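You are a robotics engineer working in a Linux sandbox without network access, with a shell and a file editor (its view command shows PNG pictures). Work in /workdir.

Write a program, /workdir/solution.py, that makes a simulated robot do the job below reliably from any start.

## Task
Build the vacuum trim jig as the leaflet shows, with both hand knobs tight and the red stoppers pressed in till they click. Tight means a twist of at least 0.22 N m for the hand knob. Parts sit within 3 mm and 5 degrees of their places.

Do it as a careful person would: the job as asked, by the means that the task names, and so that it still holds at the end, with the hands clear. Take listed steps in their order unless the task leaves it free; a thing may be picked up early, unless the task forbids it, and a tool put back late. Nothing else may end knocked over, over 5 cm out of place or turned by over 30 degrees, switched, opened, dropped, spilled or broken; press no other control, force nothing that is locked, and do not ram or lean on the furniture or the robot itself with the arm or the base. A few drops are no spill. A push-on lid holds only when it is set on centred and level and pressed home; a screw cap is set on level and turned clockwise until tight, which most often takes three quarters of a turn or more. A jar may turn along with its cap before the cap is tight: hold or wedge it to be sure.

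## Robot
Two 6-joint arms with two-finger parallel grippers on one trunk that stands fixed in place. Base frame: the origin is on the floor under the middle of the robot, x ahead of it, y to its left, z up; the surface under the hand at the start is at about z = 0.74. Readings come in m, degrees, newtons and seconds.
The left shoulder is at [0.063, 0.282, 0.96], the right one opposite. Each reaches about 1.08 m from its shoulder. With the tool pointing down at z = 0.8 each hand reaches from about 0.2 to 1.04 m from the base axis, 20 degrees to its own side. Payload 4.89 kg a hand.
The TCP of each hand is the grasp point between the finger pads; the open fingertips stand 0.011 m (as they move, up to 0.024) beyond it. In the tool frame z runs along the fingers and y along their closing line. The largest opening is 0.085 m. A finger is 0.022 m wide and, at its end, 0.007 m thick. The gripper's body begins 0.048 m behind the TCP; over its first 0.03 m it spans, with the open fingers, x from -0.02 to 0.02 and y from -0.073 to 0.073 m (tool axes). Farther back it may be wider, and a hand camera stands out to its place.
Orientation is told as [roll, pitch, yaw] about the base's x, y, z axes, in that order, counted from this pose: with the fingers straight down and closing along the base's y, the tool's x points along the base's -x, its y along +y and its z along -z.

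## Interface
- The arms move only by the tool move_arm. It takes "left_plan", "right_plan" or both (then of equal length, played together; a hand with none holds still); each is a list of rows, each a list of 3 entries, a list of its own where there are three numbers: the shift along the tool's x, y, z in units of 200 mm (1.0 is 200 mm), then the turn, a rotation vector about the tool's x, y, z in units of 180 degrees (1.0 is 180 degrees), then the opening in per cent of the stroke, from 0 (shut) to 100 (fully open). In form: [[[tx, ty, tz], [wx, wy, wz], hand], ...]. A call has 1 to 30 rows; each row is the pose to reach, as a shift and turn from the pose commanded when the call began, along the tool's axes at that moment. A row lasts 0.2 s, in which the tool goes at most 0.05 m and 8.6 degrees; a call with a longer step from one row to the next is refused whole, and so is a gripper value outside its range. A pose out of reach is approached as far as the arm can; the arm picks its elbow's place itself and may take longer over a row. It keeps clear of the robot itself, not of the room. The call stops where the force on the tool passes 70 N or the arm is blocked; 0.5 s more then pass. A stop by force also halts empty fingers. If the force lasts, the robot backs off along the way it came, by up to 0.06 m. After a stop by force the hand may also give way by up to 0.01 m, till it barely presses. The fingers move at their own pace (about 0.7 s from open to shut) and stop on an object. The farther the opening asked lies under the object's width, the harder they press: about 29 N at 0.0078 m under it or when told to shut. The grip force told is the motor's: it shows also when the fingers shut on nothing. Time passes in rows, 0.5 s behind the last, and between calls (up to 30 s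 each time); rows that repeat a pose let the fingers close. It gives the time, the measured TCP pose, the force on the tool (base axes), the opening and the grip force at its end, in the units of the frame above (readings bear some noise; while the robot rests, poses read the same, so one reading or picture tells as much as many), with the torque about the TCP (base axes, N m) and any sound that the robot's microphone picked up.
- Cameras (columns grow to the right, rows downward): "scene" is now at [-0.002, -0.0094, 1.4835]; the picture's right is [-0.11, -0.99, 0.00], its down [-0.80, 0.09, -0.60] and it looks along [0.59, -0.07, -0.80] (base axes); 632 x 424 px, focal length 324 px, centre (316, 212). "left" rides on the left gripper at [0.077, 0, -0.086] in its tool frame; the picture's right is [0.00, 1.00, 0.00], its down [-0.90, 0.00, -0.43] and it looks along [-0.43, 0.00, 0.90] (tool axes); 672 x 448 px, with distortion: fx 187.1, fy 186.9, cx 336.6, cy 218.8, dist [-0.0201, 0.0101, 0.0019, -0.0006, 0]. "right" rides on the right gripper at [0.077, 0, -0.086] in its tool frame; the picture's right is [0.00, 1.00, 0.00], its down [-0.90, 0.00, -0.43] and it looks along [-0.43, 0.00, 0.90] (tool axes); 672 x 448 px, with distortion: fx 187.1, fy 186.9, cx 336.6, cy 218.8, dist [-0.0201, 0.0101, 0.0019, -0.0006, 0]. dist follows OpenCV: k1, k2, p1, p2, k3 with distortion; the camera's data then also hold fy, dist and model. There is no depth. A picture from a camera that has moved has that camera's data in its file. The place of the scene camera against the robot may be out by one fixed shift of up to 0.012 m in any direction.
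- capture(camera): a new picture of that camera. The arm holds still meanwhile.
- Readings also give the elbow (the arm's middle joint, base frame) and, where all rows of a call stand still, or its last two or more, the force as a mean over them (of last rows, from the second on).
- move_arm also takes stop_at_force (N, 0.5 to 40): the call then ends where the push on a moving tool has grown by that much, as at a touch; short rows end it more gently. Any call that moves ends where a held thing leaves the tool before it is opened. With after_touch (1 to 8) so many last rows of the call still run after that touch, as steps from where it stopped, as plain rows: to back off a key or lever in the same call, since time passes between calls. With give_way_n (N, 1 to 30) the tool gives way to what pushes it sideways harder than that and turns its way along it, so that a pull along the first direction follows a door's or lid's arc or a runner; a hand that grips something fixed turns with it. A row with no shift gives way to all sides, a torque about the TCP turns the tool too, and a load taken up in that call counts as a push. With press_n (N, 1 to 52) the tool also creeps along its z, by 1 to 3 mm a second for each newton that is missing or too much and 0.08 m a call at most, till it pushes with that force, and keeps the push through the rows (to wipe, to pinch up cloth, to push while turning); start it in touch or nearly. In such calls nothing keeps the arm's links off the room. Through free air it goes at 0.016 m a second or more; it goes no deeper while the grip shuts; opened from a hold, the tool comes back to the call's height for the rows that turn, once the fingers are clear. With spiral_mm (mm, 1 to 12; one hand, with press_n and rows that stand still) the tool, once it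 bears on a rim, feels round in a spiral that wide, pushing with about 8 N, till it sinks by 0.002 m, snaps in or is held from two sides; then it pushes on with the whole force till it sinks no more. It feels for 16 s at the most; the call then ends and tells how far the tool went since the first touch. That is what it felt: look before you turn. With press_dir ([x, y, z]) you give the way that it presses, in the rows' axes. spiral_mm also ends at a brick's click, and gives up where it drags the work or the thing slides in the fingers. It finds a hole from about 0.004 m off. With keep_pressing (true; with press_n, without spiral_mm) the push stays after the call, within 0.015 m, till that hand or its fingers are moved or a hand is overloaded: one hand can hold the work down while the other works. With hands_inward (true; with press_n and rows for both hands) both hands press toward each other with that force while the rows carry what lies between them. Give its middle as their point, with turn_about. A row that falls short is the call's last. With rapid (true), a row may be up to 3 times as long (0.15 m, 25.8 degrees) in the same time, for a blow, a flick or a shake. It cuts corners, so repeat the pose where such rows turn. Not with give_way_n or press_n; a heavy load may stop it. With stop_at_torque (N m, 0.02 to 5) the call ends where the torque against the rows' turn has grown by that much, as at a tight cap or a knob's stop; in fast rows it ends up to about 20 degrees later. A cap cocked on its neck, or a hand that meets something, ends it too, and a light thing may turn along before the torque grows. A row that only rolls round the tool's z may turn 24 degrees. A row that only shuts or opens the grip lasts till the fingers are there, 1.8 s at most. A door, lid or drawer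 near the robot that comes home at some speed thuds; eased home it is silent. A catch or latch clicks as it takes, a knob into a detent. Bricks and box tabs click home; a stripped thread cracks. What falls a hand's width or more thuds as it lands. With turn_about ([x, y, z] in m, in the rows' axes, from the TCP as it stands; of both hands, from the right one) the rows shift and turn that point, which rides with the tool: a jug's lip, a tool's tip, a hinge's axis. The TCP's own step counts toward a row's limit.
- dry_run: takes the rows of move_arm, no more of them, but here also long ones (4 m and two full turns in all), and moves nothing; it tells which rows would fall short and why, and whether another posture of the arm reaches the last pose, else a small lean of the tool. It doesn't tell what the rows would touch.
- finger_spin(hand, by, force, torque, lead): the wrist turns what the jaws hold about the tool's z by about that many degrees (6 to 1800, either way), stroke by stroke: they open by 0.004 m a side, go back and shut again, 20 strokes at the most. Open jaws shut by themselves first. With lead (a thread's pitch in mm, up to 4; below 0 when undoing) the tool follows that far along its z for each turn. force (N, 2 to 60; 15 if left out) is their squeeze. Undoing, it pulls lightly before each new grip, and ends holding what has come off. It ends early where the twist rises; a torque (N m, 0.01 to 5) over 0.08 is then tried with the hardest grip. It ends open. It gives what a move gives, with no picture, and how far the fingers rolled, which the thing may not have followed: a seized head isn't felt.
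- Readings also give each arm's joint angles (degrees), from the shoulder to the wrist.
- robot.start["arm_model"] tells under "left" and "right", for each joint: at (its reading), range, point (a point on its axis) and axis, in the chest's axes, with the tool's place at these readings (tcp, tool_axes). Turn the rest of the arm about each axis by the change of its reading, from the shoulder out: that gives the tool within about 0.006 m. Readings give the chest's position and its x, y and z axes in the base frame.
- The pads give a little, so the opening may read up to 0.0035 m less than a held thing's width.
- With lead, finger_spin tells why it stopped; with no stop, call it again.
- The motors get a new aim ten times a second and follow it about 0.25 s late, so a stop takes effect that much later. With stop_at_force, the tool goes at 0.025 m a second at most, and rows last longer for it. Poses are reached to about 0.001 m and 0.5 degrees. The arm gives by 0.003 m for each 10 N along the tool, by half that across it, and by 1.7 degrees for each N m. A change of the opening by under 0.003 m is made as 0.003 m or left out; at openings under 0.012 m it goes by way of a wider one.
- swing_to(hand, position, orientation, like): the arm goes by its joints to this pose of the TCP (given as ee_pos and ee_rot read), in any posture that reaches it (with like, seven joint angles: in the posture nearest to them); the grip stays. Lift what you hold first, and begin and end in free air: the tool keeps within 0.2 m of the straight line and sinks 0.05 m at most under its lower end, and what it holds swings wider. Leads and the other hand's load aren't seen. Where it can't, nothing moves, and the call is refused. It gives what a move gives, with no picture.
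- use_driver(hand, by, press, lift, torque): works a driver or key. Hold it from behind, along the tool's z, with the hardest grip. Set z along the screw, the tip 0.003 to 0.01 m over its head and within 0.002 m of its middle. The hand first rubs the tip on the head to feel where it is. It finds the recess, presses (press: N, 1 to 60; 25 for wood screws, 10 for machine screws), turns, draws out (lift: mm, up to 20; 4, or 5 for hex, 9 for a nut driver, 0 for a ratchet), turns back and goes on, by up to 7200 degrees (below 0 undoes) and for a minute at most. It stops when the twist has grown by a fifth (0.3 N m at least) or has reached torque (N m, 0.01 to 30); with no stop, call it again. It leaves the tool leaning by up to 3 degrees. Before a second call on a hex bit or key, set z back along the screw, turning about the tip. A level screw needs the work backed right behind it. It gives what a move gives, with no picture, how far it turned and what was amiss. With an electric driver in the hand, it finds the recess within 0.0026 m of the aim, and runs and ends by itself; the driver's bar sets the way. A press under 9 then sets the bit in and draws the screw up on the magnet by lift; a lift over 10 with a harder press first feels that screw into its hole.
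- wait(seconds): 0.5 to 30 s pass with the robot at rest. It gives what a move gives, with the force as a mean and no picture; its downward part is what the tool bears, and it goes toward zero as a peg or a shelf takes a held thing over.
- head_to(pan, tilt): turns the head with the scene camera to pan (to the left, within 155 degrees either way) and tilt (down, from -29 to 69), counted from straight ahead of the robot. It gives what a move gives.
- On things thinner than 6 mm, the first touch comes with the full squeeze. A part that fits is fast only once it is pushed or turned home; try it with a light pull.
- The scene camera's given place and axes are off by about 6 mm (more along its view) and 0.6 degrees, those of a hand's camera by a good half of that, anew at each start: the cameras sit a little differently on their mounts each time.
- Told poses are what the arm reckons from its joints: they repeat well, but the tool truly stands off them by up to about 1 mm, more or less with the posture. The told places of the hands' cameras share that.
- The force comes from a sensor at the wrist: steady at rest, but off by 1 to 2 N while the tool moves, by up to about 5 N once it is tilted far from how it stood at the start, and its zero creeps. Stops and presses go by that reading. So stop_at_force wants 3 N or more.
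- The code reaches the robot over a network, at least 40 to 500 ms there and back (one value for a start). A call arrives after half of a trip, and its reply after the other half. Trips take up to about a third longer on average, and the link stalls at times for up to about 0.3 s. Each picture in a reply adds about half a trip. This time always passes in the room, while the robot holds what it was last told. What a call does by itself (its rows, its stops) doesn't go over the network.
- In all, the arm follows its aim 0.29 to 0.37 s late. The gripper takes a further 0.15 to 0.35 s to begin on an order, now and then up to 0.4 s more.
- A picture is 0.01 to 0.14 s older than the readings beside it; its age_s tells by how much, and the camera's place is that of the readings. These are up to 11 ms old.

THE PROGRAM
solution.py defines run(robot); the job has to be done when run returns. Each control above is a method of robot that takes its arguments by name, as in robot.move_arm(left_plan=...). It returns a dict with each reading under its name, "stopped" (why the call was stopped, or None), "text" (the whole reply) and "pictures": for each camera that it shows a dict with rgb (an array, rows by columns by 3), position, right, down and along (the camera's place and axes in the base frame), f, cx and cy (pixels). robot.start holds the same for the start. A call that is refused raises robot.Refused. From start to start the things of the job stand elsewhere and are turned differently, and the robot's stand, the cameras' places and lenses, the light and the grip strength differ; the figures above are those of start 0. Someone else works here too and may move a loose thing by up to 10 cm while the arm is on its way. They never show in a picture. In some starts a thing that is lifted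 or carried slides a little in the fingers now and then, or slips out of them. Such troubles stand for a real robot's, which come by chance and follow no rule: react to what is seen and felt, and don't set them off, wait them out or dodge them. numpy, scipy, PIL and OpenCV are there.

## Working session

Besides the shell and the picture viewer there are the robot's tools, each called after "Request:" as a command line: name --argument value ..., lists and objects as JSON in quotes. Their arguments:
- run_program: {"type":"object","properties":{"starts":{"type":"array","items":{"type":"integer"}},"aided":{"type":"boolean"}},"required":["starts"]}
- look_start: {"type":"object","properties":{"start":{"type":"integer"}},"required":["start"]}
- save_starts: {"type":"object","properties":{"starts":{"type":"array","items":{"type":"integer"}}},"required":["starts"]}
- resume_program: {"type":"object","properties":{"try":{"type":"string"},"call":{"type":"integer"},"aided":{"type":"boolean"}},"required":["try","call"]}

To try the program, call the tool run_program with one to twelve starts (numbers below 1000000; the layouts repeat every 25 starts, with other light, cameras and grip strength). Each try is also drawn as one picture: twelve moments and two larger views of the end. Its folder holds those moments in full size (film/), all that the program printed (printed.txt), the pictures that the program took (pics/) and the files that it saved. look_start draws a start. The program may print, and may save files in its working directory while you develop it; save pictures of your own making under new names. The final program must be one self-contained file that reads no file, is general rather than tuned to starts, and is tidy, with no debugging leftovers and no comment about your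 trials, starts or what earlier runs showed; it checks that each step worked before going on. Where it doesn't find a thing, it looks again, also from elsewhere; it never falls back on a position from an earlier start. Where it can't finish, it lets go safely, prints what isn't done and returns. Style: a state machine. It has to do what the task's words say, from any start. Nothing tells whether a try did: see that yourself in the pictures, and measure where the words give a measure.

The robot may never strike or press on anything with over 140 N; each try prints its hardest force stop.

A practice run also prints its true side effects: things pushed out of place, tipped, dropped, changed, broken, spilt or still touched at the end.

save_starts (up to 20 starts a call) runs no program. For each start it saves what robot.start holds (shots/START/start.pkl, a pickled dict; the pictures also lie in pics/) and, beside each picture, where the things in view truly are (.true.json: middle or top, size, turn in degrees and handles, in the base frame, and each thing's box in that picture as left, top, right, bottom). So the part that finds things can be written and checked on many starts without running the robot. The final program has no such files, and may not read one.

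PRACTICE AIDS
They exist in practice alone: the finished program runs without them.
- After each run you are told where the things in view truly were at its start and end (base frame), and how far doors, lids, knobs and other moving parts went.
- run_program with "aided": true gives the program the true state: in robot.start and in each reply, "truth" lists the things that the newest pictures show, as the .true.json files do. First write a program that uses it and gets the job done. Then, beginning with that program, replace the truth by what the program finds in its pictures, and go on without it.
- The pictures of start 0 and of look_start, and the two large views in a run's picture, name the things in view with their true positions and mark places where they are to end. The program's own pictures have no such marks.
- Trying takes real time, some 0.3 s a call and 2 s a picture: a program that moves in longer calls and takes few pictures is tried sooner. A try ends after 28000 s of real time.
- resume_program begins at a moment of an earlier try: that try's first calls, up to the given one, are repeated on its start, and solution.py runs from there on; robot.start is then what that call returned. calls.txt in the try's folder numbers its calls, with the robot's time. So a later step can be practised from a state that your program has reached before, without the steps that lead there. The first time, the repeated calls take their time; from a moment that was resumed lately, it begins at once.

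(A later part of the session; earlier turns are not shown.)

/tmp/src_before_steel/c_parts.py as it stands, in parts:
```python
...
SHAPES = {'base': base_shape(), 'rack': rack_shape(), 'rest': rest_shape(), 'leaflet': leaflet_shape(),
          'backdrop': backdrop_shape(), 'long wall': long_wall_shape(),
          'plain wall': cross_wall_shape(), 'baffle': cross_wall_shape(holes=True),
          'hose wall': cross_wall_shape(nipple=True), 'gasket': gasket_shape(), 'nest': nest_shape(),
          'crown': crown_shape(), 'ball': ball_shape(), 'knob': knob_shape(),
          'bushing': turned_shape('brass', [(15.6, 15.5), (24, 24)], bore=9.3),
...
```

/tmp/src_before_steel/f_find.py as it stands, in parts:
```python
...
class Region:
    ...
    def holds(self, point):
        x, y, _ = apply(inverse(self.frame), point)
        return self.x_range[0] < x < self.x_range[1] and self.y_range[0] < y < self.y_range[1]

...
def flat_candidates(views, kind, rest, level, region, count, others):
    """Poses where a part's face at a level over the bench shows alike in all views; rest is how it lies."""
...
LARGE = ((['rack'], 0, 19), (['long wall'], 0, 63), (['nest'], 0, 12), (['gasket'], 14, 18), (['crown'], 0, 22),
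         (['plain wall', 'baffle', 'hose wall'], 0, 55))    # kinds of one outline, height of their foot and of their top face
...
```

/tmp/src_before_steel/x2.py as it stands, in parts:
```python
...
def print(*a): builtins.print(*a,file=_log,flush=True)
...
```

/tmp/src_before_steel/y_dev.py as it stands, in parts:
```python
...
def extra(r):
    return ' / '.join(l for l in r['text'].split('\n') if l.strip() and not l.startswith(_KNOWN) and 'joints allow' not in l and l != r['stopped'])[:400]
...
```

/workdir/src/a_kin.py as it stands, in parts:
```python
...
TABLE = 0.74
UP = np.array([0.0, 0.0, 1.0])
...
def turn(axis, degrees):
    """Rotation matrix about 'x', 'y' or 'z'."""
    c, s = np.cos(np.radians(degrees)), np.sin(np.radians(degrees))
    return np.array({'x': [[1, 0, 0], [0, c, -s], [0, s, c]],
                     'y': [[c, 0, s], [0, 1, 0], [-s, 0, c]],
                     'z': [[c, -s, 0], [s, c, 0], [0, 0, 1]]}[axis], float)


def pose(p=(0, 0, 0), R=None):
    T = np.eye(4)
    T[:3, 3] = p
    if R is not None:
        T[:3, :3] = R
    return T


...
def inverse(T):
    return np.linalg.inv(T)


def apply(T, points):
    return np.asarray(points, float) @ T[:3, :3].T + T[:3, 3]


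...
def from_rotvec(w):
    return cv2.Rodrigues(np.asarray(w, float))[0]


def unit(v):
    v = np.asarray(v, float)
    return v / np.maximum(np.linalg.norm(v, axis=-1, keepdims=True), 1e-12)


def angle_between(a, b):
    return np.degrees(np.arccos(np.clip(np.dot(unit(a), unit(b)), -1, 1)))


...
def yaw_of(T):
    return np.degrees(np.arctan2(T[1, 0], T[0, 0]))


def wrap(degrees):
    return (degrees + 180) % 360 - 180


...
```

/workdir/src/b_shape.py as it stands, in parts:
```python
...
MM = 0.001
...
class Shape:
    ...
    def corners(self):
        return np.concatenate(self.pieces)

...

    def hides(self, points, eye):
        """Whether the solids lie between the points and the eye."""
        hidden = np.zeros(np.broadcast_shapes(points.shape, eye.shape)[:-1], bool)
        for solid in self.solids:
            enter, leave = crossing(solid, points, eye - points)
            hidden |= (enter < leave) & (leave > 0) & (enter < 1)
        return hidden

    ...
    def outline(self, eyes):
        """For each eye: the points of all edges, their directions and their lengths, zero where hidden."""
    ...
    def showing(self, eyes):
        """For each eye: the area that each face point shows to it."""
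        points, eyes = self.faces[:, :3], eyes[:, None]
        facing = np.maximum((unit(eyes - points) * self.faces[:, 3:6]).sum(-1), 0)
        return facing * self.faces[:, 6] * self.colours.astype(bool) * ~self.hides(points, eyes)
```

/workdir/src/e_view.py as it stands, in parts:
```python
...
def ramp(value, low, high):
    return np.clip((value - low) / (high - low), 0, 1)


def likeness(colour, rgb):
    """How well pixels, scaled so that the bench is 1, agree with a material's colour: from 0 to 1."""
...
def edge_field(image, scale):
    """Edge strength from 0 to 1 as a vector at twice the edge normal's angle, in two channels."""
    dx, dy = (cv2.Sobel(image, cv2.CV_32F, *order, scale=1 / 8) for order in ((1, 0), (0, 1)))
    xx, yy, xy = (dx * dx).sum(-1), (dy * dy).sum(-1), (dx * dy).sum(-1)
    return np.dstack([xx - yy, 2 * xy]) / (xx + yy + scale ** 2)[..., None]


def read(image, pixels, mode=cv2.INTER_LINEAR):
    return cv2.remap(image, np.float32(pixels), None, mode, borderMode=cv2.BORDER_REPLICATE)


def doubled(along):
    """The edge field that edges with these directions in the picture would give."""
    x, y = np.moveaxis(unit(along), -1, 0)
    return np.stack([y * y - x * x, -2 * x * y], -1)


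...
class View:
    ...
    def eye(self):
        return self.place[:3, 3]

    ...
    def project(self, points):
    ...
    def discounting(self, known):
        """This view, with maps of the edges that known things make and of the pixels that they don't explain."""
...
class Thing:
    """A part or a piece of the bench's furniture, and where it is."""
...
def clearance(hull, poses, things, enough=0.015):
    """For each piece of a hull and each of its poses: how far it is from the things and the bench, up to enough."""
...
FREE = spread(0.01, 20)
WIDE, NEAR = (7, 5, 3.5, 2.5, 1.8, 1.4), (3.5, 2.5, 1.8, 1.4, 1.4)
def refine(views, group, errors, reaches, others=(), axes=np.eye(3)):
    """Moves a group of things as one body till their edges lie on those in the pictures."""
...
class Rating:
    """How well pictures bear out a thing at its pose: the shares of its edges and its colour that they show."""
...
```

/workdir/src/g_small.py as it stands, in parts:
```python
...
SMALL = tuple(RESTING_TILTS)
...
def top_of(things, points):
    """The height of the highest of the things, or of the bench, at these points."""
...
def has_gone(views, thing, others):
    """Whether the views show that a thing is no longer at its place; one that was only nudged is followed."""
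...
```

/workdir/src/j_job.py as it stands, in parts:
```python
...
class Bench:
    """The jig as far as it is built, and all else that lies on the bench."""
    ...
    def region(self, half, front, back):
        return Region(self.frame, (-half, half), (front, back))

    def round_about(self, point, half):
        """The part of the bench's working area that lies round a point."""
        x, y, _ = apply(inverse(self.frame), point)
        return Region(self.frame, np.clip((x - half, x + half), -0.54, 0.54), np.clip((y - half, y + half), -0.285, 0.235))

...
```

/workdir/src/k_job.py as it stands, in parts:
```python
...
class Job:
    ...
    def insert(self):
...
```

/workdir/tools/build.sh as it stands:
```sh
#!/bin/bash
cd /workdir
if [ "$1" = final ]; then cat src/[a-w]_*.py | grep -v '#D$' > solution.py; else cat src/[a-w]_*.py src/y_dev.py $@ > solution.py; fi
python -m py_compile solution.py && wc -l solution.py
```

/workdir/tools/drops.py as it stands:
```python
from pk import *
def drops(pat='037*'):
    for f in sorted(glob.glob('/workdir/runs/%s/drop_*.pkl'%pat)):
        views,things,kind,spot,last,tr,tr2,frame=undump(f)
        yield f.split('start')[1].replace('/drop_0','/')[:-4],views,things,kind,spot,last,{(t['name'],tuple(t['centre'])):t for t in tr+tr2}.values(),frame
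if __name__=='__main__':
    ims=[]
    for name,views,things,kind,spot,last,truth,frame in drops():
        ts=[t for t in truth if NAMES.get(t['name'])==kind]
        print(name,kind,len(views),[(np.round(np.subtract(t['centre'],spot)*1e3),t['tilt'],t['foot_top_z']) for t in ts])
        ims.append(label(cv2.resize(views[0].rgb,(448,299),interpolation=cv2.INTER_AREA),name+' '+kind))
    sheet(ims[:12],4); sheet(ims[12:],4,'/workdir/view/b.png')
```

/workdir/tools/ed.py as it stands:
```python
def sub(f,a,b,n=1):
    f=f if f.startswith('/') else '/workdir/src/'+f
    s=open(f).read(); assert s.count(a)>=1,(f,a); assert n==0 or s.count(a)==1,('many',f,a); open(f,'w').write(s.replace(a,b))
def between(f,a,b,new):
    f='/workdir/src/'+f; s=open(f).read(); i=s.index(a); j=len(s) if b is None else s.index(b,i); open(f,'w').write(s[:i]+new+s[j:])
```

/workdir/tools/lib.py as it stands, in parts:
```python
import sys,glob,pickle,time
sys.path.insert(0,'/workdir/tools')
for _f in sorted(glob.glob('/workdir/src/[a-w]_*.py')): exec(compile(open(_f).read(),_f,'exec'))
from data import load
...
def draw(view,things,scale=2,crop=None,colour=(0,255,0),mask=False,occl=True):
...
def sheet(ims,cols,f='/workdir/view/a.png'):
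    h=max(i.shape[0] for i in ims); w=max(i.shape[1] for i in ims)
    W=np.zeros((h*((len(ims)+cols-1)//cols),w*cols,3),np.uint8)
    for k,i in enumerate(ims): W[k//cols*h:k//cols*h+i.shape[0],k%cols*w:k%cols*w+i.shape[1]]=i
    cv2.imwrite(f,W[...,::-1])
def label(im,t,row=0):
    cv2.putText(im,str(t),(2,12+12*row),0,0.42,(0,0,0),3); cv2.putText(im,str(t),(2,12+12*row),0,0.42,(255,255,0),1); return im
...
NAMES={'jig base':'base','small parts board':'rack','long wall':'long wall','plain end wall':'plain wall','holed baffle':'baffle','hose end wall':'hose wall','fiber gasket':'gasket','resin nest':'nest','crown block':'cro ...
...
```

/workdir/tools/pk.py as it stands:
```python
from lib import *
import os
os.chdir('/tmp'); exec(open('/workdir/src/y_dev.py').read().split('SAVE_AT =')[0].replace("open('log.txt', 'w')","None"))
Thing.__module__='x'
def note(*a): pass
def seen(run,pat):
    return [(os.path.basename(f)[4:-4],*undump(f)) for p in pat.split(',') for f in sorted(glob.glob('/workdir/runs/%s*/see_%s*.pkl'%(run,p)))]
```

View /workdir/view/a.png

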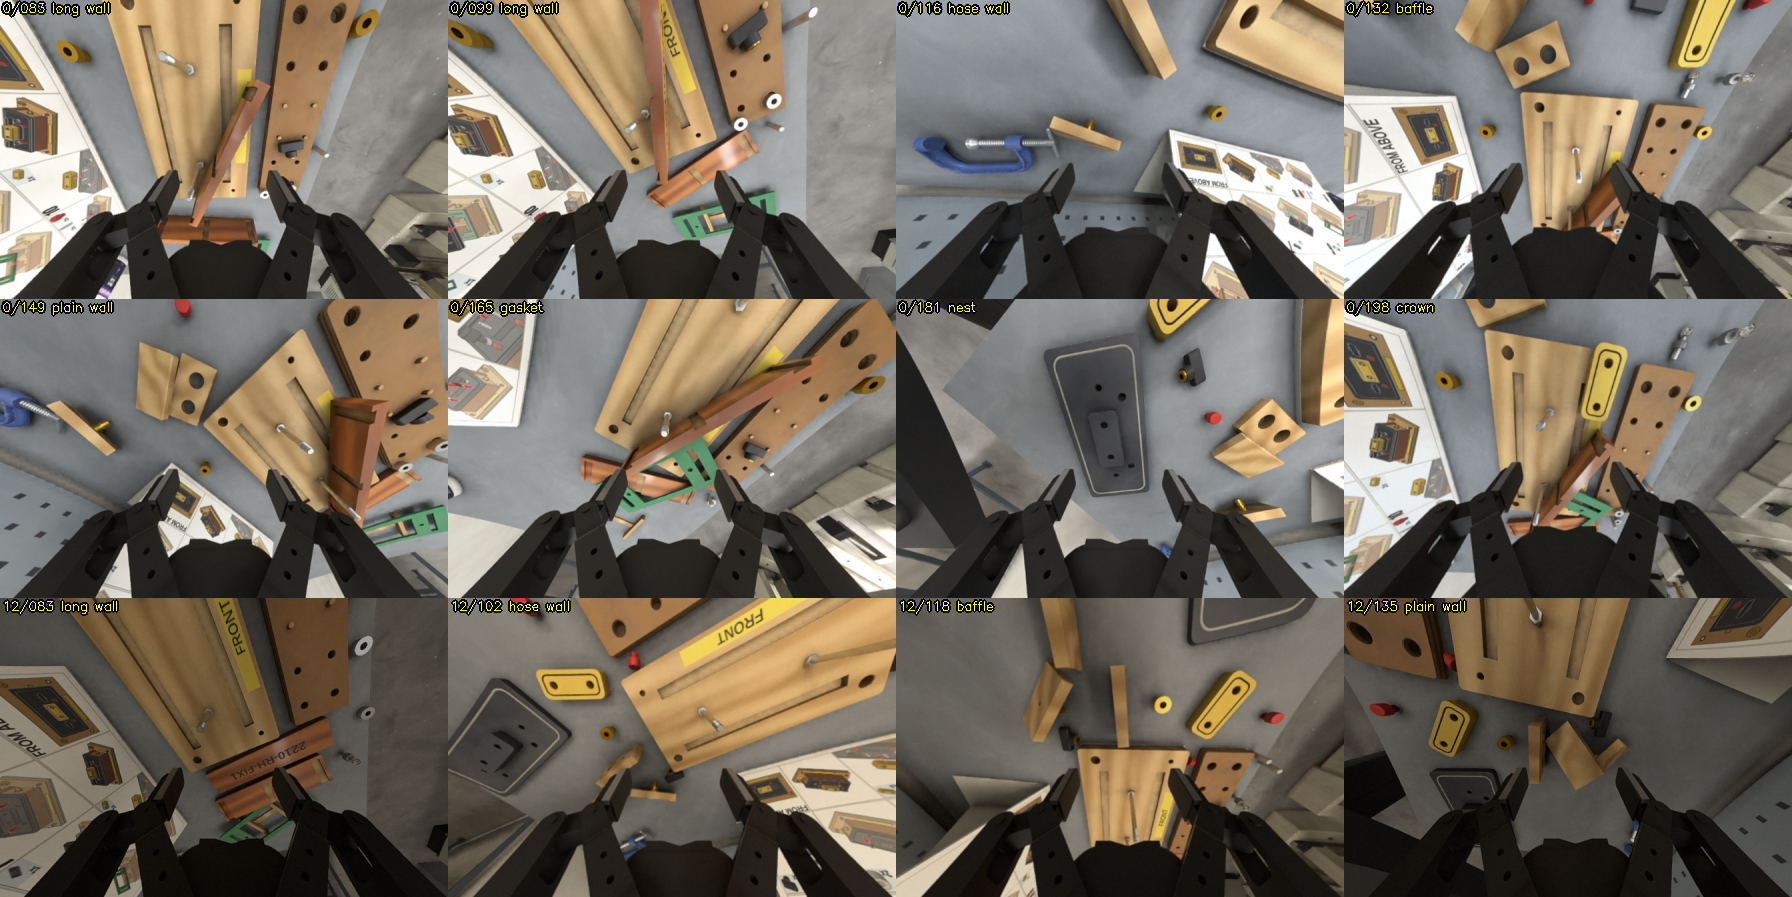

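View /workdir/view/b.png

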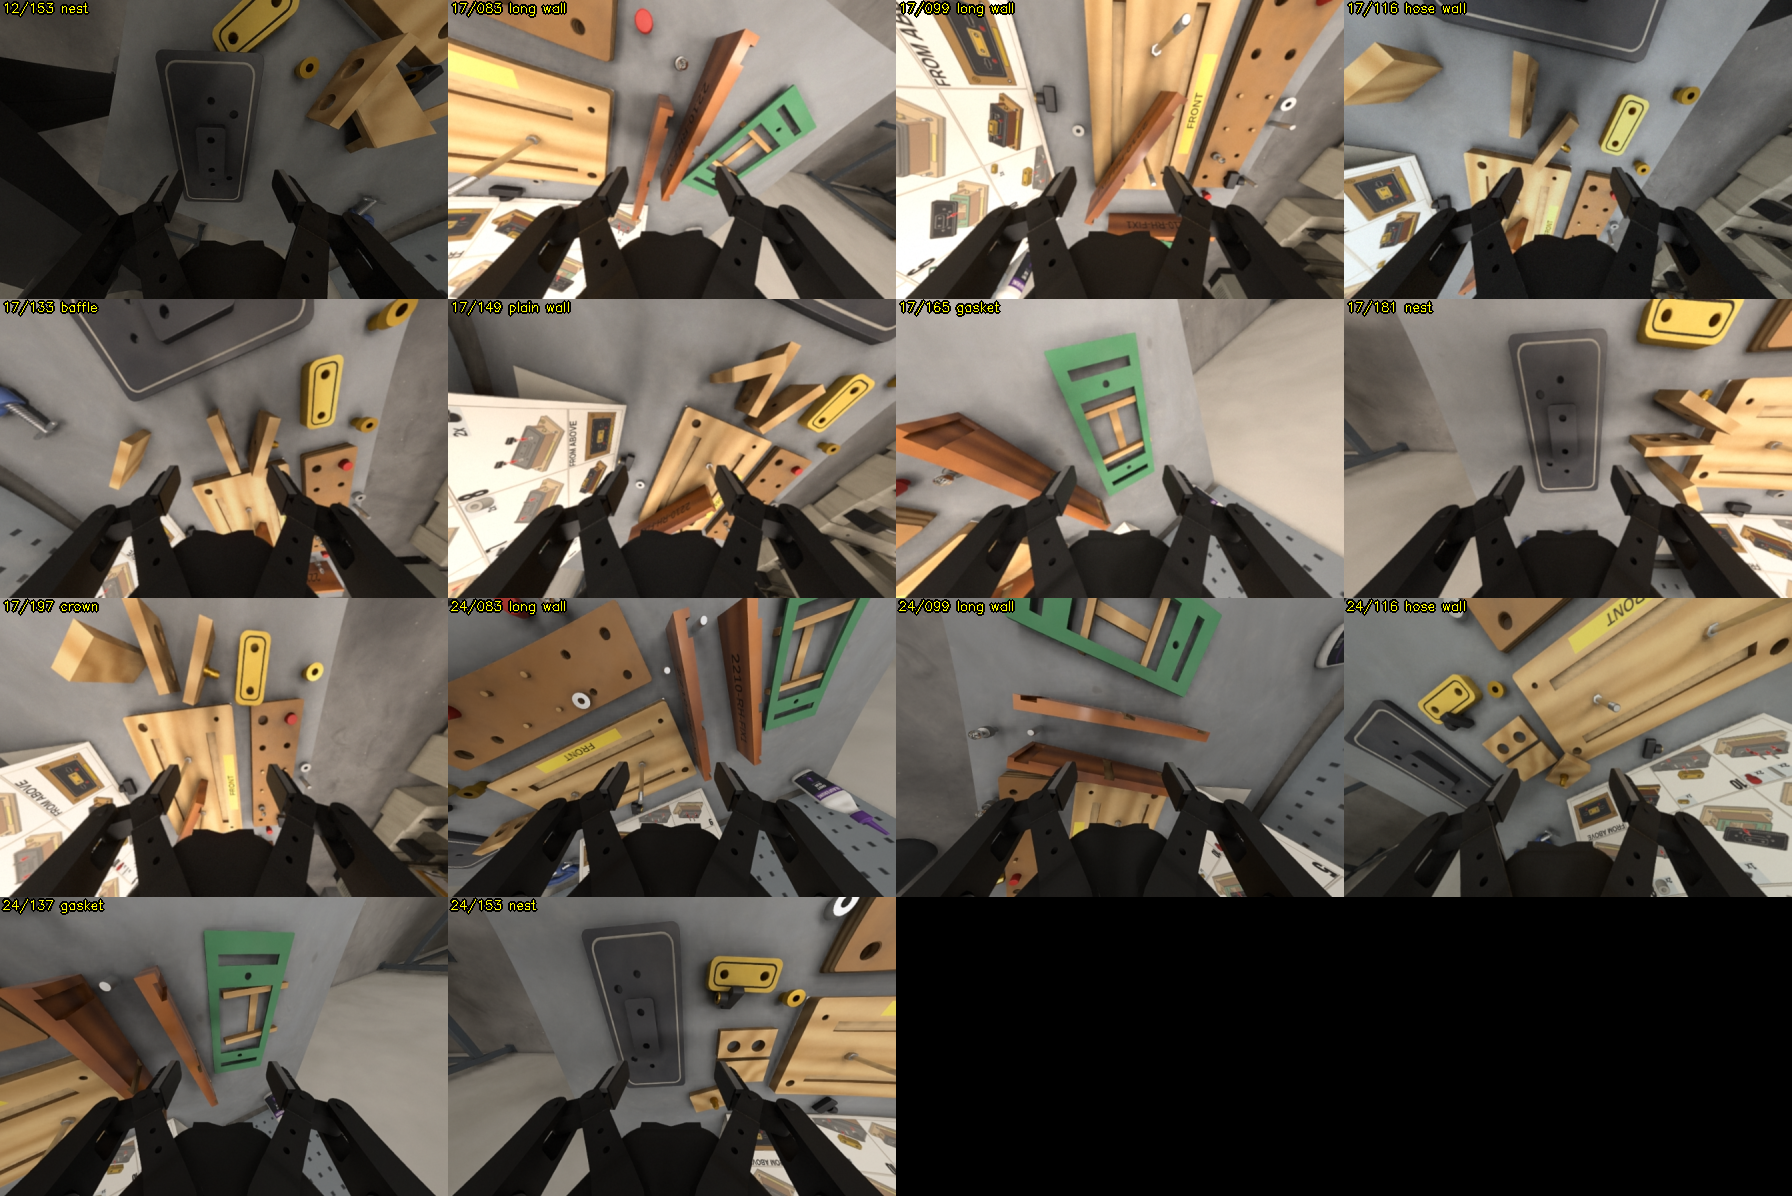

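```bash
cd /workdir; export OMP_NUM_THREADS=1 OPENBLAS_NUM_THREADS=1; cat > src/gg_fallen.py <<'E'


# ---------------------------------------------------------------- finding large parts that have fallen

FLIPS = [np.diag(signs) for signs in ((1, 1, 1), (-1, -1, 1), (1, -1, -1), (-1, 1, -1))]
SIDES_DOWN = np.array([np.eye(3)] * 3 + [turn(axis, degrees) for axis in 'xy' for degrees in (90, -90)])


class Clues:
    """What a view shows of unknown parts of a colour, for rating very many poses at once."""

    def __init__(self, view, colour):
        rgb = view.smooth / view.camera.white
        alike, edges = np.float32(likeness(colour, rgb)), edge_field(rgb, 0.05)
        fresh = ramp((view.known_edges * unit(edges)).sum(-1), 0.85, 0.4) * cv2.dilate(alike, np.ones((5, 5), np.uint8))
        worth = 0.5 * alike * np.maximum(view.strange, 0) - 0.4 * (1 - alike)
        self.view, self.layers = view, np.float32(np.dstack([edges * fresh[..., None], np.ones(alike.shape), worth]) * view.open[..., None])

    def scores(self, shape, poses, blur):
        view, layers = self.view, cv2.GaussianBlur(self.layers, (0, 0), blur)
        eyes, back = inverse(poses)[:, :3] @ np.r_[view.eye, 1], poses[:, :3, :3].transpose(0, 2, 1)
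        points, along, length = shape.outline(eyes)
        pixels, ahead = (view.project(p @ back + poses[:, None, :3, 3]) for p in (points, points + along * MM))
        faces, found = shape.faces[:, :3] @ back + poses[:, None, :3, 3], read(layers, pixels)
        length = length * np.linalg.norm(ahead - pixels, axis=-1) / MM / 3
        area = shape.showing(eyes) * (view.focal[0] / 3) ** 2 / ((faces - view.eye) ** 2).sum(-1)
        edges = (found[..., :2] * doubled(ahead - pixels)).sum(-1) * blur ** 0.7 - 0.2 * found[..., 2]
        return (length * edges).sum(1) + AREA * (area * read(layers, view.project(faces))[..., 3]).sum(1)

AREA = 0.5


def tumbled_poses(views, kind, region, others):
    """The likeliest poses of a large part that may lie in any way: many at random, of which the best are bred on."""
    random, shape = np.random.default_rng(0), SHAPES[kind].sketch(50)
    clues = [Clues(view, Counter(shape.colours).most_common(1)[0][0]) for view in views]
    spots = np.concatenate([region.points(0.008, level).reshape(-1, 3) for level in (0.01, 0.03, 0.05)])
    spots[:, 2] += top_of(others, spots) - TABLE
    chance = np.exp(12 * np.mean([read(cv2.GaussianBlur(c.layers[..., 3], (0, 0), 5), c.view.project(spots)[None])[0] for c in clues], 0))
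    middles = random.choice(spots, 6000, p=chance / chance.sum())
    turns = Rotation.from_rotvec(random.normal(size=(6000, 3)) * random.uniform(0, 0.4, (6000, 1))).as_matrix()
    rotations = (Rotation.from_rotvec(random.uniform(0, 2 * np.pi, (6000, 1)) * UP).as_matrix() @ turns
                 @ random.choice(SIDES_DOWN[:3] if kind in ('gasket', 'nest') else SIDES_DOWN, 6000))
    middles[:, 2] = random.choice((0, 1), 6000) * (top_of(others, middles) - TABLE) + TABLE - (rotations[:, 2] @ (shape.corners - shape.middle).T).min(1)

    def rated(middles, rotations, blur):
        poses = np.tile(np.eye(4), (len(middles), 1, 1))
        poses[:, :3, :3], poses[:, :3, 3] = rotations, middles - rotations @ shape.middle
        poses[:, 2, 3] = np.maximum(poses[:, 2, 3], TABLE - (rotations[:, 2] @ shape.corners.T).min(1))
        return poses, sum(c.scores(shape, poses, blur) for c in clues)

    poses, scores = rated(middles, rotations, 4)
    for count, step in zip((60, 60, 40, 40, 24, 24, 16, 16, 10, 10, 6, 6), np.geomspace(0.012, 0.0015, 12)):
        best = poses[np.argsort(-scores)[:count]]
        brood = 1500 // count
        noise = random.normal(size=(count, brood, 6)) * step * (random.random((count, brood, 6)) < 0.6)
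        noise[:, 0] = 0
        extent = np.ptp(shape.corners, axis=0)
        rotations = best[:, None, :3, :3] @ Rotation.from_rotvec((noise[..., 3:] * 2.5 / np.sqrt((extent ** 2).sum() - extent ** 2)).reshape(-1, 3)).as_matrix().reshape(count, brood, 3, 3)
        middles = (best[:, :3] @ np.r_[shape.middle, 1])[:, None] + noise[..., :3]
        poses, scores = rated(middles.reshape(-1, 3), rotations.reshape(-1, 3, 3), max(step / 0.003, 1))
        pick = np.arange(count) * brood + scores.reshape(count, brood).argmax(1)
        poses, scores = poses[pick], scores[pick]
    return poses[np.argsort(-scores)]
E
cat > /tmp/p.py <<'E'
import sys; sys.path.insert(0,'/workdir/tools')
from ed import *
sub('b_shape.py','''    def hides(self, points, eye):''','''    def sketch(self, count):
        """A copy with only about so many points on its edges and on its faces."""
        rough, random = copy(self), np.random.default_rng(0)
        shares = (count / (len(self.edges) + 2 * len(self.barrels)),) * 2 + (2 * count / len(self.faces),)
        for name, share in zip(('edges', 'barrels', 'faces'), shares):
            rows = getattr(self, name)
            kept = np.int32((np.arange(int(share * len(rows))) + random.random(int(share * len(rows)))) / share)
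            setattr(rough, name, np.c_[rows[kept, :-1], rows[kept, -1] / share])
        rough.colours = self.colours[kept]
        return rough

    def hides(self, points, eye):''')
E
python /tmp/p.py; sed -i 's/\[a-w\]_\*\.py/[a-w]*_*.py/' tools/lib.py tools/build.sh; ls src/[a-w]*_*.py
cat > tools/t_fall.py <<'E'
from drops import *
ims=[]; prev=None; sel=sys.argv[1:]
for name,views,things,kind,spot,last,truth,frame in drops():
    if sel and not any(name.startswith(s) for s in sel): continue
    t0=time.time(); b=Bench.__new__(Bench); b.frame=frame
    things=[t for t in things if t.kind in('base','leaflet','rest') or not has_gone(views[:3],t,[o for o in things if o is not t])]
    vs=[v.discounting(things) for v in views[:3]]; t1=time.time()
    P=tumbled_poses(vs,'plain wall' if kind in('baffle','hose wall') else kind,b.round_about(spot,0.2),things); t2=time.time()
    G=[]
    for T in P:
        th=Thing('plain wall' if kind in('baffle','hose wall') else kind,T); refine(vs,[th],FREE,NEAR,things); G.append((Rating(vs,th,things),th))
    r,th=max(G,key=lambda g:g[0].evidence)
    ts=[t for t in truth if NAMES.get(t['name'])==kind]; t=min(ts,key=lambda t:np.linalg.norm(t['centre']-th.middle))
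    print(name,kind,'err',np.round((th.middle-t['centre'])*1e3,1),'tilt %.0f/%.0f'%(angle_between(th.pose[:3,2],UP),t['tilt']),'e %.2f c %.2f'%(r.edges,r.colour),[round(g[0].evidence) for g in G],'%.0f+%.0fs'%(t1-t0,t2-t1),flush=True)
    ims.append(label(cv2.resize(draw(views[1],[th],1),(448,299),interpolation=cv2.INTER_AREA),name+' '+kind))
sheet(ims,4,'/workdir/view/f%s.png'%(sel[0].split('/')[0] if sel else ''))
E
(python tools/t_fall.py 0/ 12/ > /tmp/o1 2>&1 & python tools/t_fall.py 17/ 24/ > /tmp/o2 2>&1; wait); cat /tmp/o1 /tmp/o2
```

```text
src/a_kin.py
src/b_shape.py
src/c_parts.py
src/d_hand.py
src/e_view.py
src/f_find.py
src/g_small.py
src/gg_fallen.py
src/h_plan.py
src/i_arm.py
src/j_job.py
src/k_job.py
   0.0 began Sat Dec 26 15:45:02 2026
0/083 long wall err [0.6 0.4 1.2] tilt 0/0 e 0.76 c 0.79 [728, 728, 826, 666, 532, 654] 1+4s
0/099 long wall err [1.1 0.6 0.2] tilt 89/90 e 0.67 c 0.88 [1511, 1511, 1510, 1306, 1305, 1306] 0+4s
0/116 hose wall err [ 3.8 -7.2  7.2] tilt 41/42 e 0.81 c 1.00 [243, 243, 244, 243, 244, 244] 0+2s
0/132 baffle err [-0.6 -1.  -0.1] tilt 91/90 e 0.72 c 0.92 [123, 123, 122, 123, 122, 122] 0+2s
0/149 plain wall err [11.  53.4 -7.7] tilt 91/107 e 0.69 c 0.92 [130, 124, 130, 124, 125, 125] 0+2s
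0/165 gasket err [ 0.6  0.7 -0.4] tilt 5/5 e 0.75 c 0.91 [1719, 1719, 1718, 1720, 418, 445] 0+4s
0/181 nest err [ 0.7 -0.8 -0.1] tilt 0/0 e 0.80 c 0.86 [671, 671, 671, 671, 643, 643] 0+3s
0/198 crown err [-0.4 -0.4  0.1] tilt 0/0 e 0.87 c 0.98 [372, 373, 375, 373, 373, 373] 0+2s
12/083 long wall err [13.3 -9.3 -1.6] tilt 90/90 e 0.63 c 0.94 [1509, 1509, 1561, 1467, 1355, 1379] 0+4s
12/102 hose wall err [ 2.  -8.6  7.3] tilt 47/133 e 0.77 c 1.00 [136, 137, 136, 137, 135, 135] 1+2s
12/118 baffle err [ 0.9 -0.5  0.5] tilt 2/0 e 0.76 c 1.00 [141, 143, 141, 141, 153, 141] 0+2s
12/135 plain wall err [-0.5 -0.3  0.3] tilt 85/86 e 0.65 c 1.00 [199, 198, 206, 197, 200, 199] 0+2s
12/153 nest err [-0.4 -0.3 -0.2] tilt 5/5 e 0.83 c 0.93 [1077, 1077, 1077, 1077, 1077, 1050] 0+3s
   0.0 began Sat Dec 26 15:45:02 2026
17/083 long wall err [1.7 1.9 1. ] tilt 5/0 e 0.61 c 0.92 [-1400, -2313, 1123, 1123, 1123, 1124] 0+4s
17/099 long wall err [ 50.6  19.2 103.2] tilt 72/0 e 0.05 c 0.69 [-2341, -746, 1692, 880, 603, 596] 0+4s
17/116 hose wall err [  3.8 -10.6   0.7] tilt 0/0 e 0.73 c 0.99 [170, 171, 170, 171, 171, 171] 0+2s
17/133 baffle err [0.2 0.2 0.6] tilt 1/0 e 0.76 c 0.98 [194, 193, 194, 182, 192, 183] 0+2s
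17/149 plain wall err [-0.9  0.4  0.5] tilt 89/90 e 0.60 c 1.00 [91, 86, 86, 90, 90, 86] 0+2s
17/165 gasket err [-0.1  0.  -0.2] tilt 0/0 e 0.69 c 0.99 [2535, 2537, 857, 857, 782, 783] 0+4s
17/181 nest err [207.9 -12.9  72.7] tilt 36/0 e 0.04 c 0.08 [-1682, -123, -103, -143, -2254, -451] 0+3s
17/197 crown err [0.4 0.8 0.3] tilt 12/12 e 0.86 c 0.97 [737, 737, 737, 737, 737, 737] 0+2s
24/083 long wall err [-0.2 -0.4  0.9] tilt 0/0 e 0.83 c 0.90 [1280, 1280, 1280, 1280, 1280, 1280] 0+3s
24/099 long wall err [-0.2  0.2  0.7] tilt 0/0 e 0.84 c 0.94 [-1587, -4883, -1204, 1541, 1542, 1541] 0+4s
24/116 hose wall err [-73.    4.  -27.8] tilt 90/90 e 0.66 c 1.00 [165, 165, 165, 166, 166, 166] 1+2s
24/137 gasket err [-24.   33.2   0.3] tilt 7/8 e 0.43 c 0.69 [756, 755, 755, 756, 734, 732] 0+4s
24/153 nest err [ 0.5 -0.6  0.1] tilt 0/0 e 0.84 c 0.86 [691, 691, 691, 691, 665, 665] 0+3s
```

```bash
cd /workdir; export OMP_NUM_THREADS=1 OPENBLAS_NUM_THREADS=1; cat > src/gg_fallen.py <<'E'


# ---------------------------------------------------------------- finding large parts that have fallen

FLIPS = [pose(R=np.diag(signs)) for signs in ((1, 1, 1), (-1, -1, 1), (1, -1, -1), (-1, 1, -1))]
SIDES_DOWN = Rotation.from_euler('xy', [(0, 0)] * 3 + [(90, 0), (-90, 0), (0, 90), (0, -90)], degrees=True)


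class Clues:
    """What a view shows of unknown parts of a colour, for rating very many poses at once."""

    def __init__(self, view, colour):
        rgb = view.smooth / view.camera.white
        alike, edges = np.float32(likeness(colour, rgb)), edge_field(rgb, 0.05)
        fresh = ramp((view.known_edges * unit(edges)).sum(-1), 0.85, 0.4) * ndimage.maximum_filter(alike, 5)
        worth = 0.5 * alike * np.maximum(view.strange, 0) - 0.4 * (1 - alike)
        self.view = view
        self.layers = np.float32(np.dstack([edges * fresh[..., None], np.ones(alike.shape), worth]) * view.open[..., None])

    def at(self, points, blur):
        return read(cv2.GaussianBlur(self.layers, (0, 0), blur), self.view.project(points))

    def scores(self, shape, poses, blur):
        """The evidence for a shape at each of the poses, in mm of its edges."""
        eyes = inverse(poses)[:, :3] @ np.r_[self.view.eye, 1]
        points, along, length = shape.outline(eyes)
        points, ahead, faces = (p @ poses[:, :3, :3].transpose(0, 2, 1) + poses[:, None, :3, 3]
                                for p in (points, points + along * MM, shape.faces[:, :3]))
        found, direction = self.at(points, blur), doubled(self.view.project(ahead) - self.view.project(points))
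        edges = (found[..., :2] * direction).sum(-1) * blur ** 0.7 - 0.2 * found[..., 2]
        return (length / MM * edges).sum(1) + (shape.showing(eyes) / MM ** 2 * self.at(faces, blur)[..., 3]).sum(1) / 6


def tumbled_poses(views, kind, region, others):
    """The likeliest poses of a large part that may lie in any way: of many at random, the best are varied and kept."""
    random, shape, count = np.random.default_rng(len(others)), SHAPES[kind].sketch(50), 6000
    clues = [Clues(view, Counter(shape.colours).most_common(1)[0][0]) for view in views]
    corners, extent = shape.corners - shape.middle, np.ptp(shape.corners, axis=0)

    def rated(middles, turns, blur):
        poses = np.tile(np.eye(4), (len(middles), 1, 1))
        poses[:, :3, :3] = turns.as_matrix()
        middles[:, 2] = np.maximum(middles[:, 2], TABLE - (poses[:, 2, :3] @ corners.T).min(1))
        poses[:, :3, 3] = middles - turns.apply(shape.middle)
        return poses, sum(clue.scores(shape, poses, blur) for clue in clues)

    spots = np.array([region.points(0.008, level).reshape(-1, 3) for level in (0.01, 0.03, 0.05)])
    spots += (top_of(others, spots[0]) - TABLE)[:, None] * UP
    chance = np.exp(12 * np.mean([clue.at(spots, 5)[..., 3] for clue in clues], 0)).ravel()
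    middles = random.choice(spots.reshape(-1, 3), count, p=chance / chance.sum())
    middles[::2, 2] = TABLE
    turns = (Rotation.from_rotvec(random.uniform(0, 2 * np.pi, (count, 1)) * UP)
             * Rotation.from_rotvec(random.normal(size=(count, 3)) * random.uniform(0, 0.4, (count, 1)))
             * SIDES_DOWN[random.integers(3 if kind in ('rack', 'gasket', 'nest') else 7, size=count)])
    poses, scores = rated(middles, turns, 4)
    for kept, step in zip(np.geomspace(70, 5, 14).astype(int), np.geomspace(0.01, 0.001, 14)):
        brood = 1500 // kept
        parents = np.repeat(poses[np.argsort(-scores)[:kept]], brood, 0)
        noise = step * random.standard_t(2, (len(parents), 6)) * (random.random((len(parents), 6)) < 0.5)
        noise[::brood] = 0
        turns = Rotation.from_matrix(parents[:, :3, :3])
        poses, scores = rated(parents[:, :3, 3] + turns.apply(shape.middle + noise[:, :3] * np.sqrt(extent / 0.06)),
                              turns * Rotation.from_rotvec(2.5 * noise[:, 3:] / np.sqrt(extent @ extent - extent ** 2)),
                              max(step / 0.0025, 1))
        best = np.arange(kept) * brood + scores.reshape(kept, brood).argmax(1)
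        poses, scores = poses[best], scores[best]
    return list(poses)


def fallen_part(views, kinds, starts, last, others):
    """The part, of any of the kinds and any way round, that the views bear out best near one of the poses, or None.

    Of ways round that look alike, it takes the one nearest to how the part lay last.
    """
    guesses = []
    for T in starts:
        first = Thing(kinds[0], T)
        refine(views, [first], FREE, NEAR, others)
        if Rating(views, first, others).borne_out and clearance(first.shape.hull, first.pose[None], others).min() > -0.008:
            for kind, flip in product(kinds, FLIPS):
                middle = first.shape.middle * (0, 0, 1)
                thing = Thing(kind, first.pose @ pose(middle) @ flip @ pose(-middle))
                alike = np.trace(last.get(kind, np.eye(4))[:3, :3].T @ thing.pose[:3, :3])
                guesses.append((Rating(views, thing, others).evidence + 2 * alike, thing))
    _, thing = max(guesses, key=lambda guess: guess[0], default=(0, None))
    if thing:
        refine(views, [thing], FREE, NEAR[1:], others)
    return thing


def find_fallen(views, wanted, known, region, last):
    """The wanted large parts, a kind for each, as far as close views show them, however they lie."""
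    found = []
    for kinds, foot, level in LARGE:
        mine = [kind for kind in wanted if kind in kinds]
        while mine:
            others, names = known + found, sorted(set(mine))
            fresh = [view.discounting(others) for view in views]
            starts = flat_candidates(views, names[0], pose(foot * MM * UP), level * MM, region, 1, others)
            thing = fallen_part(fresh, names, starts + tumbled_poses(fresh, names[0], region, others), last, others)
            if not thing:
                break
            found.append(thing)
            mine.remove(thing.kind)
    return found
E
cat > tools/t_fall.py <<'E'
from drops import *
ims=[]; prev=None; sel=sys.argv[1:]
for name,views,things,kind,spot,last,truth,frame in drops():
    s=name.split('/')[0]
    if s!=prev: prev=s; extra=[]; lost=[]; lastp={}
    if sel and not any(name.startswith(s) for s in sel): continue
    t0=time.time(); b=Bench.__new__(Bench); b.frame=frame; vs=views[:3]; lastp[kind]=last
    things=things+[e for e in extra if not any(t.kind==e.kind!='long wall' for t in things)]; lost.append(kind); reg=b.round_about(spot,0.18)
    for t in list(things):
        if t.kind not in('base','leaflet','rest') and reg.holds(t.middle) and has_gone(vs,t,[o for o in things if o is not t]):
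            things.remove(t); lastp[t.kind]=t.pose
            if t in extra: extra.remove(t)
            if t.kind not in SMALL and t.kind not in lost[:-1]: lost.append(t.kind)
    F=find_fallen(vs,lost,things,reg,lastp); out=''
    for th in F:
        lost.remove(th.kind); extra.append(th); r=Rating(vs,th,things+[f for f in F if f is not th])
        ts=[t for t in truth if NAMES.get(t['name'])==th.kind]; t=min(ts,key=lambda t:np.linalg.norm(t['centre']-th.middle))
        out+=' | %s %s t%.0f/%.0f y%.0f e%.2f c%.2f'%(th.kind,np.round((th.middle-t['centre'])*1e3),angle_between(th.pose[:3,2],UP),t['tilt'],wrap(yaw_of(th.pose)-t['yaw']),r.edges,r.colour)
    print(name,kind,out,'LOST' if lost else '',lost or '','%.0fs'%(time.time()-t0),flush=True)
    ims.append(label(cv2.resize(draw(views[1],F,1),(448,299),interpolation=cv2.INTER_AREA),name+' '+kind))
sheet(ims,4,'/workdir/view/f%s.png'%(sel[0].split('/')[0] if sel else ''))
E
(python tools/t_fall.py 0/ 12/ > /tmp/o1 2>&1 & python tools/t_fall.py 17/ 24/ > /tmp/o2 2>&1; wait); cat /tmp/o1 /tmp/o2
```

```text
   0.0 began Sat Dec 26 15:47:23 2026
0/083 long wall  | long wall [1. 0. 1.] t0/0 y0 e0.75 c0.79   5s
0/099 long wall  | long wall [1. 1. 0.] t91/90 y-1 e0.68 c0.88   6s
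0/116 hose wall  | hose wall [-1. -0.  0.] t41/42 y0 e0.78 c1.00   4s
0/132 baffle  | baffle [-1. -1. -0.] t89/90 y85 e0.76 c0.99 | plain wall [-1. -1.  0.] t1/0 y-180 e0.77 c1.00   6s
0/149 plain wall  | plain wall [0. 1. 1.] t74/107 y-0 e0.72 c1.00 LOST ['plain wall'] 6s
0/165 gasket  | gasket [ 1.  1. -0.] t5/5 y-180 e0.78 c0.95 LOST ['plain wall'] 10s
0/181 nest  | nest [ 1. -1. -0.] t0/0 y-0 e0.80 c0.86 LOST ['plain wall'] 8s
0/198 crown  | crown [-0. -0.  0.] t0/0 y-180 e0.86 c0.98 LOST ['plain wall'] 7s
12/083 long wall  | long wall [ 1.  2. -1.] t90/90 y180 e0.71 c0.98 | long wall [1. 1. 1.] t75/73 y0 e0.69 c0.87   11s
12/102 hose wall  | hose wall [ 1. -1. -1.] t133/133 y0 e0.70 c0.99   4s
12/118 baffle  | baffle [0. 0. 0.] t0/0 y180 e0.78 c1.00   4s
12/135 plain wall  | baffle [-0. -0.  0.] t0/0 y180 e0.77 c0.99 | plain wall [-1. -0.  1.] t87/86 y-4 e0.67 c1.00 LOST ['hose wall'] 12s
12/153 nest  | nest [-0. -0. -0.] t5/5 y-0 e0.83 c0.93 LOST ['hose wall'] 9s
   0.0 began Sat Dec 26 15:47:23 2026
17/083 long wall  | long wall [-0.  0.  1.] t1/0 y-0 e0.77 c0.87   6s
17/099 long wall  | long wall [0. 0. 1.] t0/0 y0 e0.72 c0.82   6s
17/116 hose wall  | hose wall [ 0. -0.  1.] t0/0 y-0 e0.70 c0.97   5s
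17/133 baffle  | baffle [0. 0. 1.] t0/0 y179 e0.72 c0.97   3s
17/149 plain wall  | plain wall [-1.  0.  0.] t91/90 y-179 e0.61 c1.00   3s
17/165 gasket  | gasket [-0.  0. -0.] t0/0 y180 e0.69 c0.99   7s
17/181 nest  | nest [0. 0. 0.] t0/0 y0 e0.77 c0.87   5s
17/197 crown  | crown [0. 1. 0.] t12/12 y179 e0.85 c0.97   4s
24/083 long wall  | long wall [-0. -0.  1.] t0/0 y-0 e0.83 c0.90   6s
24/099 long wall  | long wall [-0.  0.  1.] t0/0 y0 e0.84 c0.94   6s
24/116 hose wall  | baffle [-1.  1.  0.] t90/90 y-29 e0.75 c1.00 | hose wall [-1.  1. -2.] t87/90 y-8 e0.54 c0.99 | plain wall [-2.  1.  1.] t90/90 y-96 e0.67 c1.00   11s
24/137 gasket  | gasket [-0. -0. -0.] t7/8 y180 e0.77 c0.99   7s
24/153 nest  | nest [ 1. -1.  0.] t0/0 y1 e0.84 c0.86   5s
```

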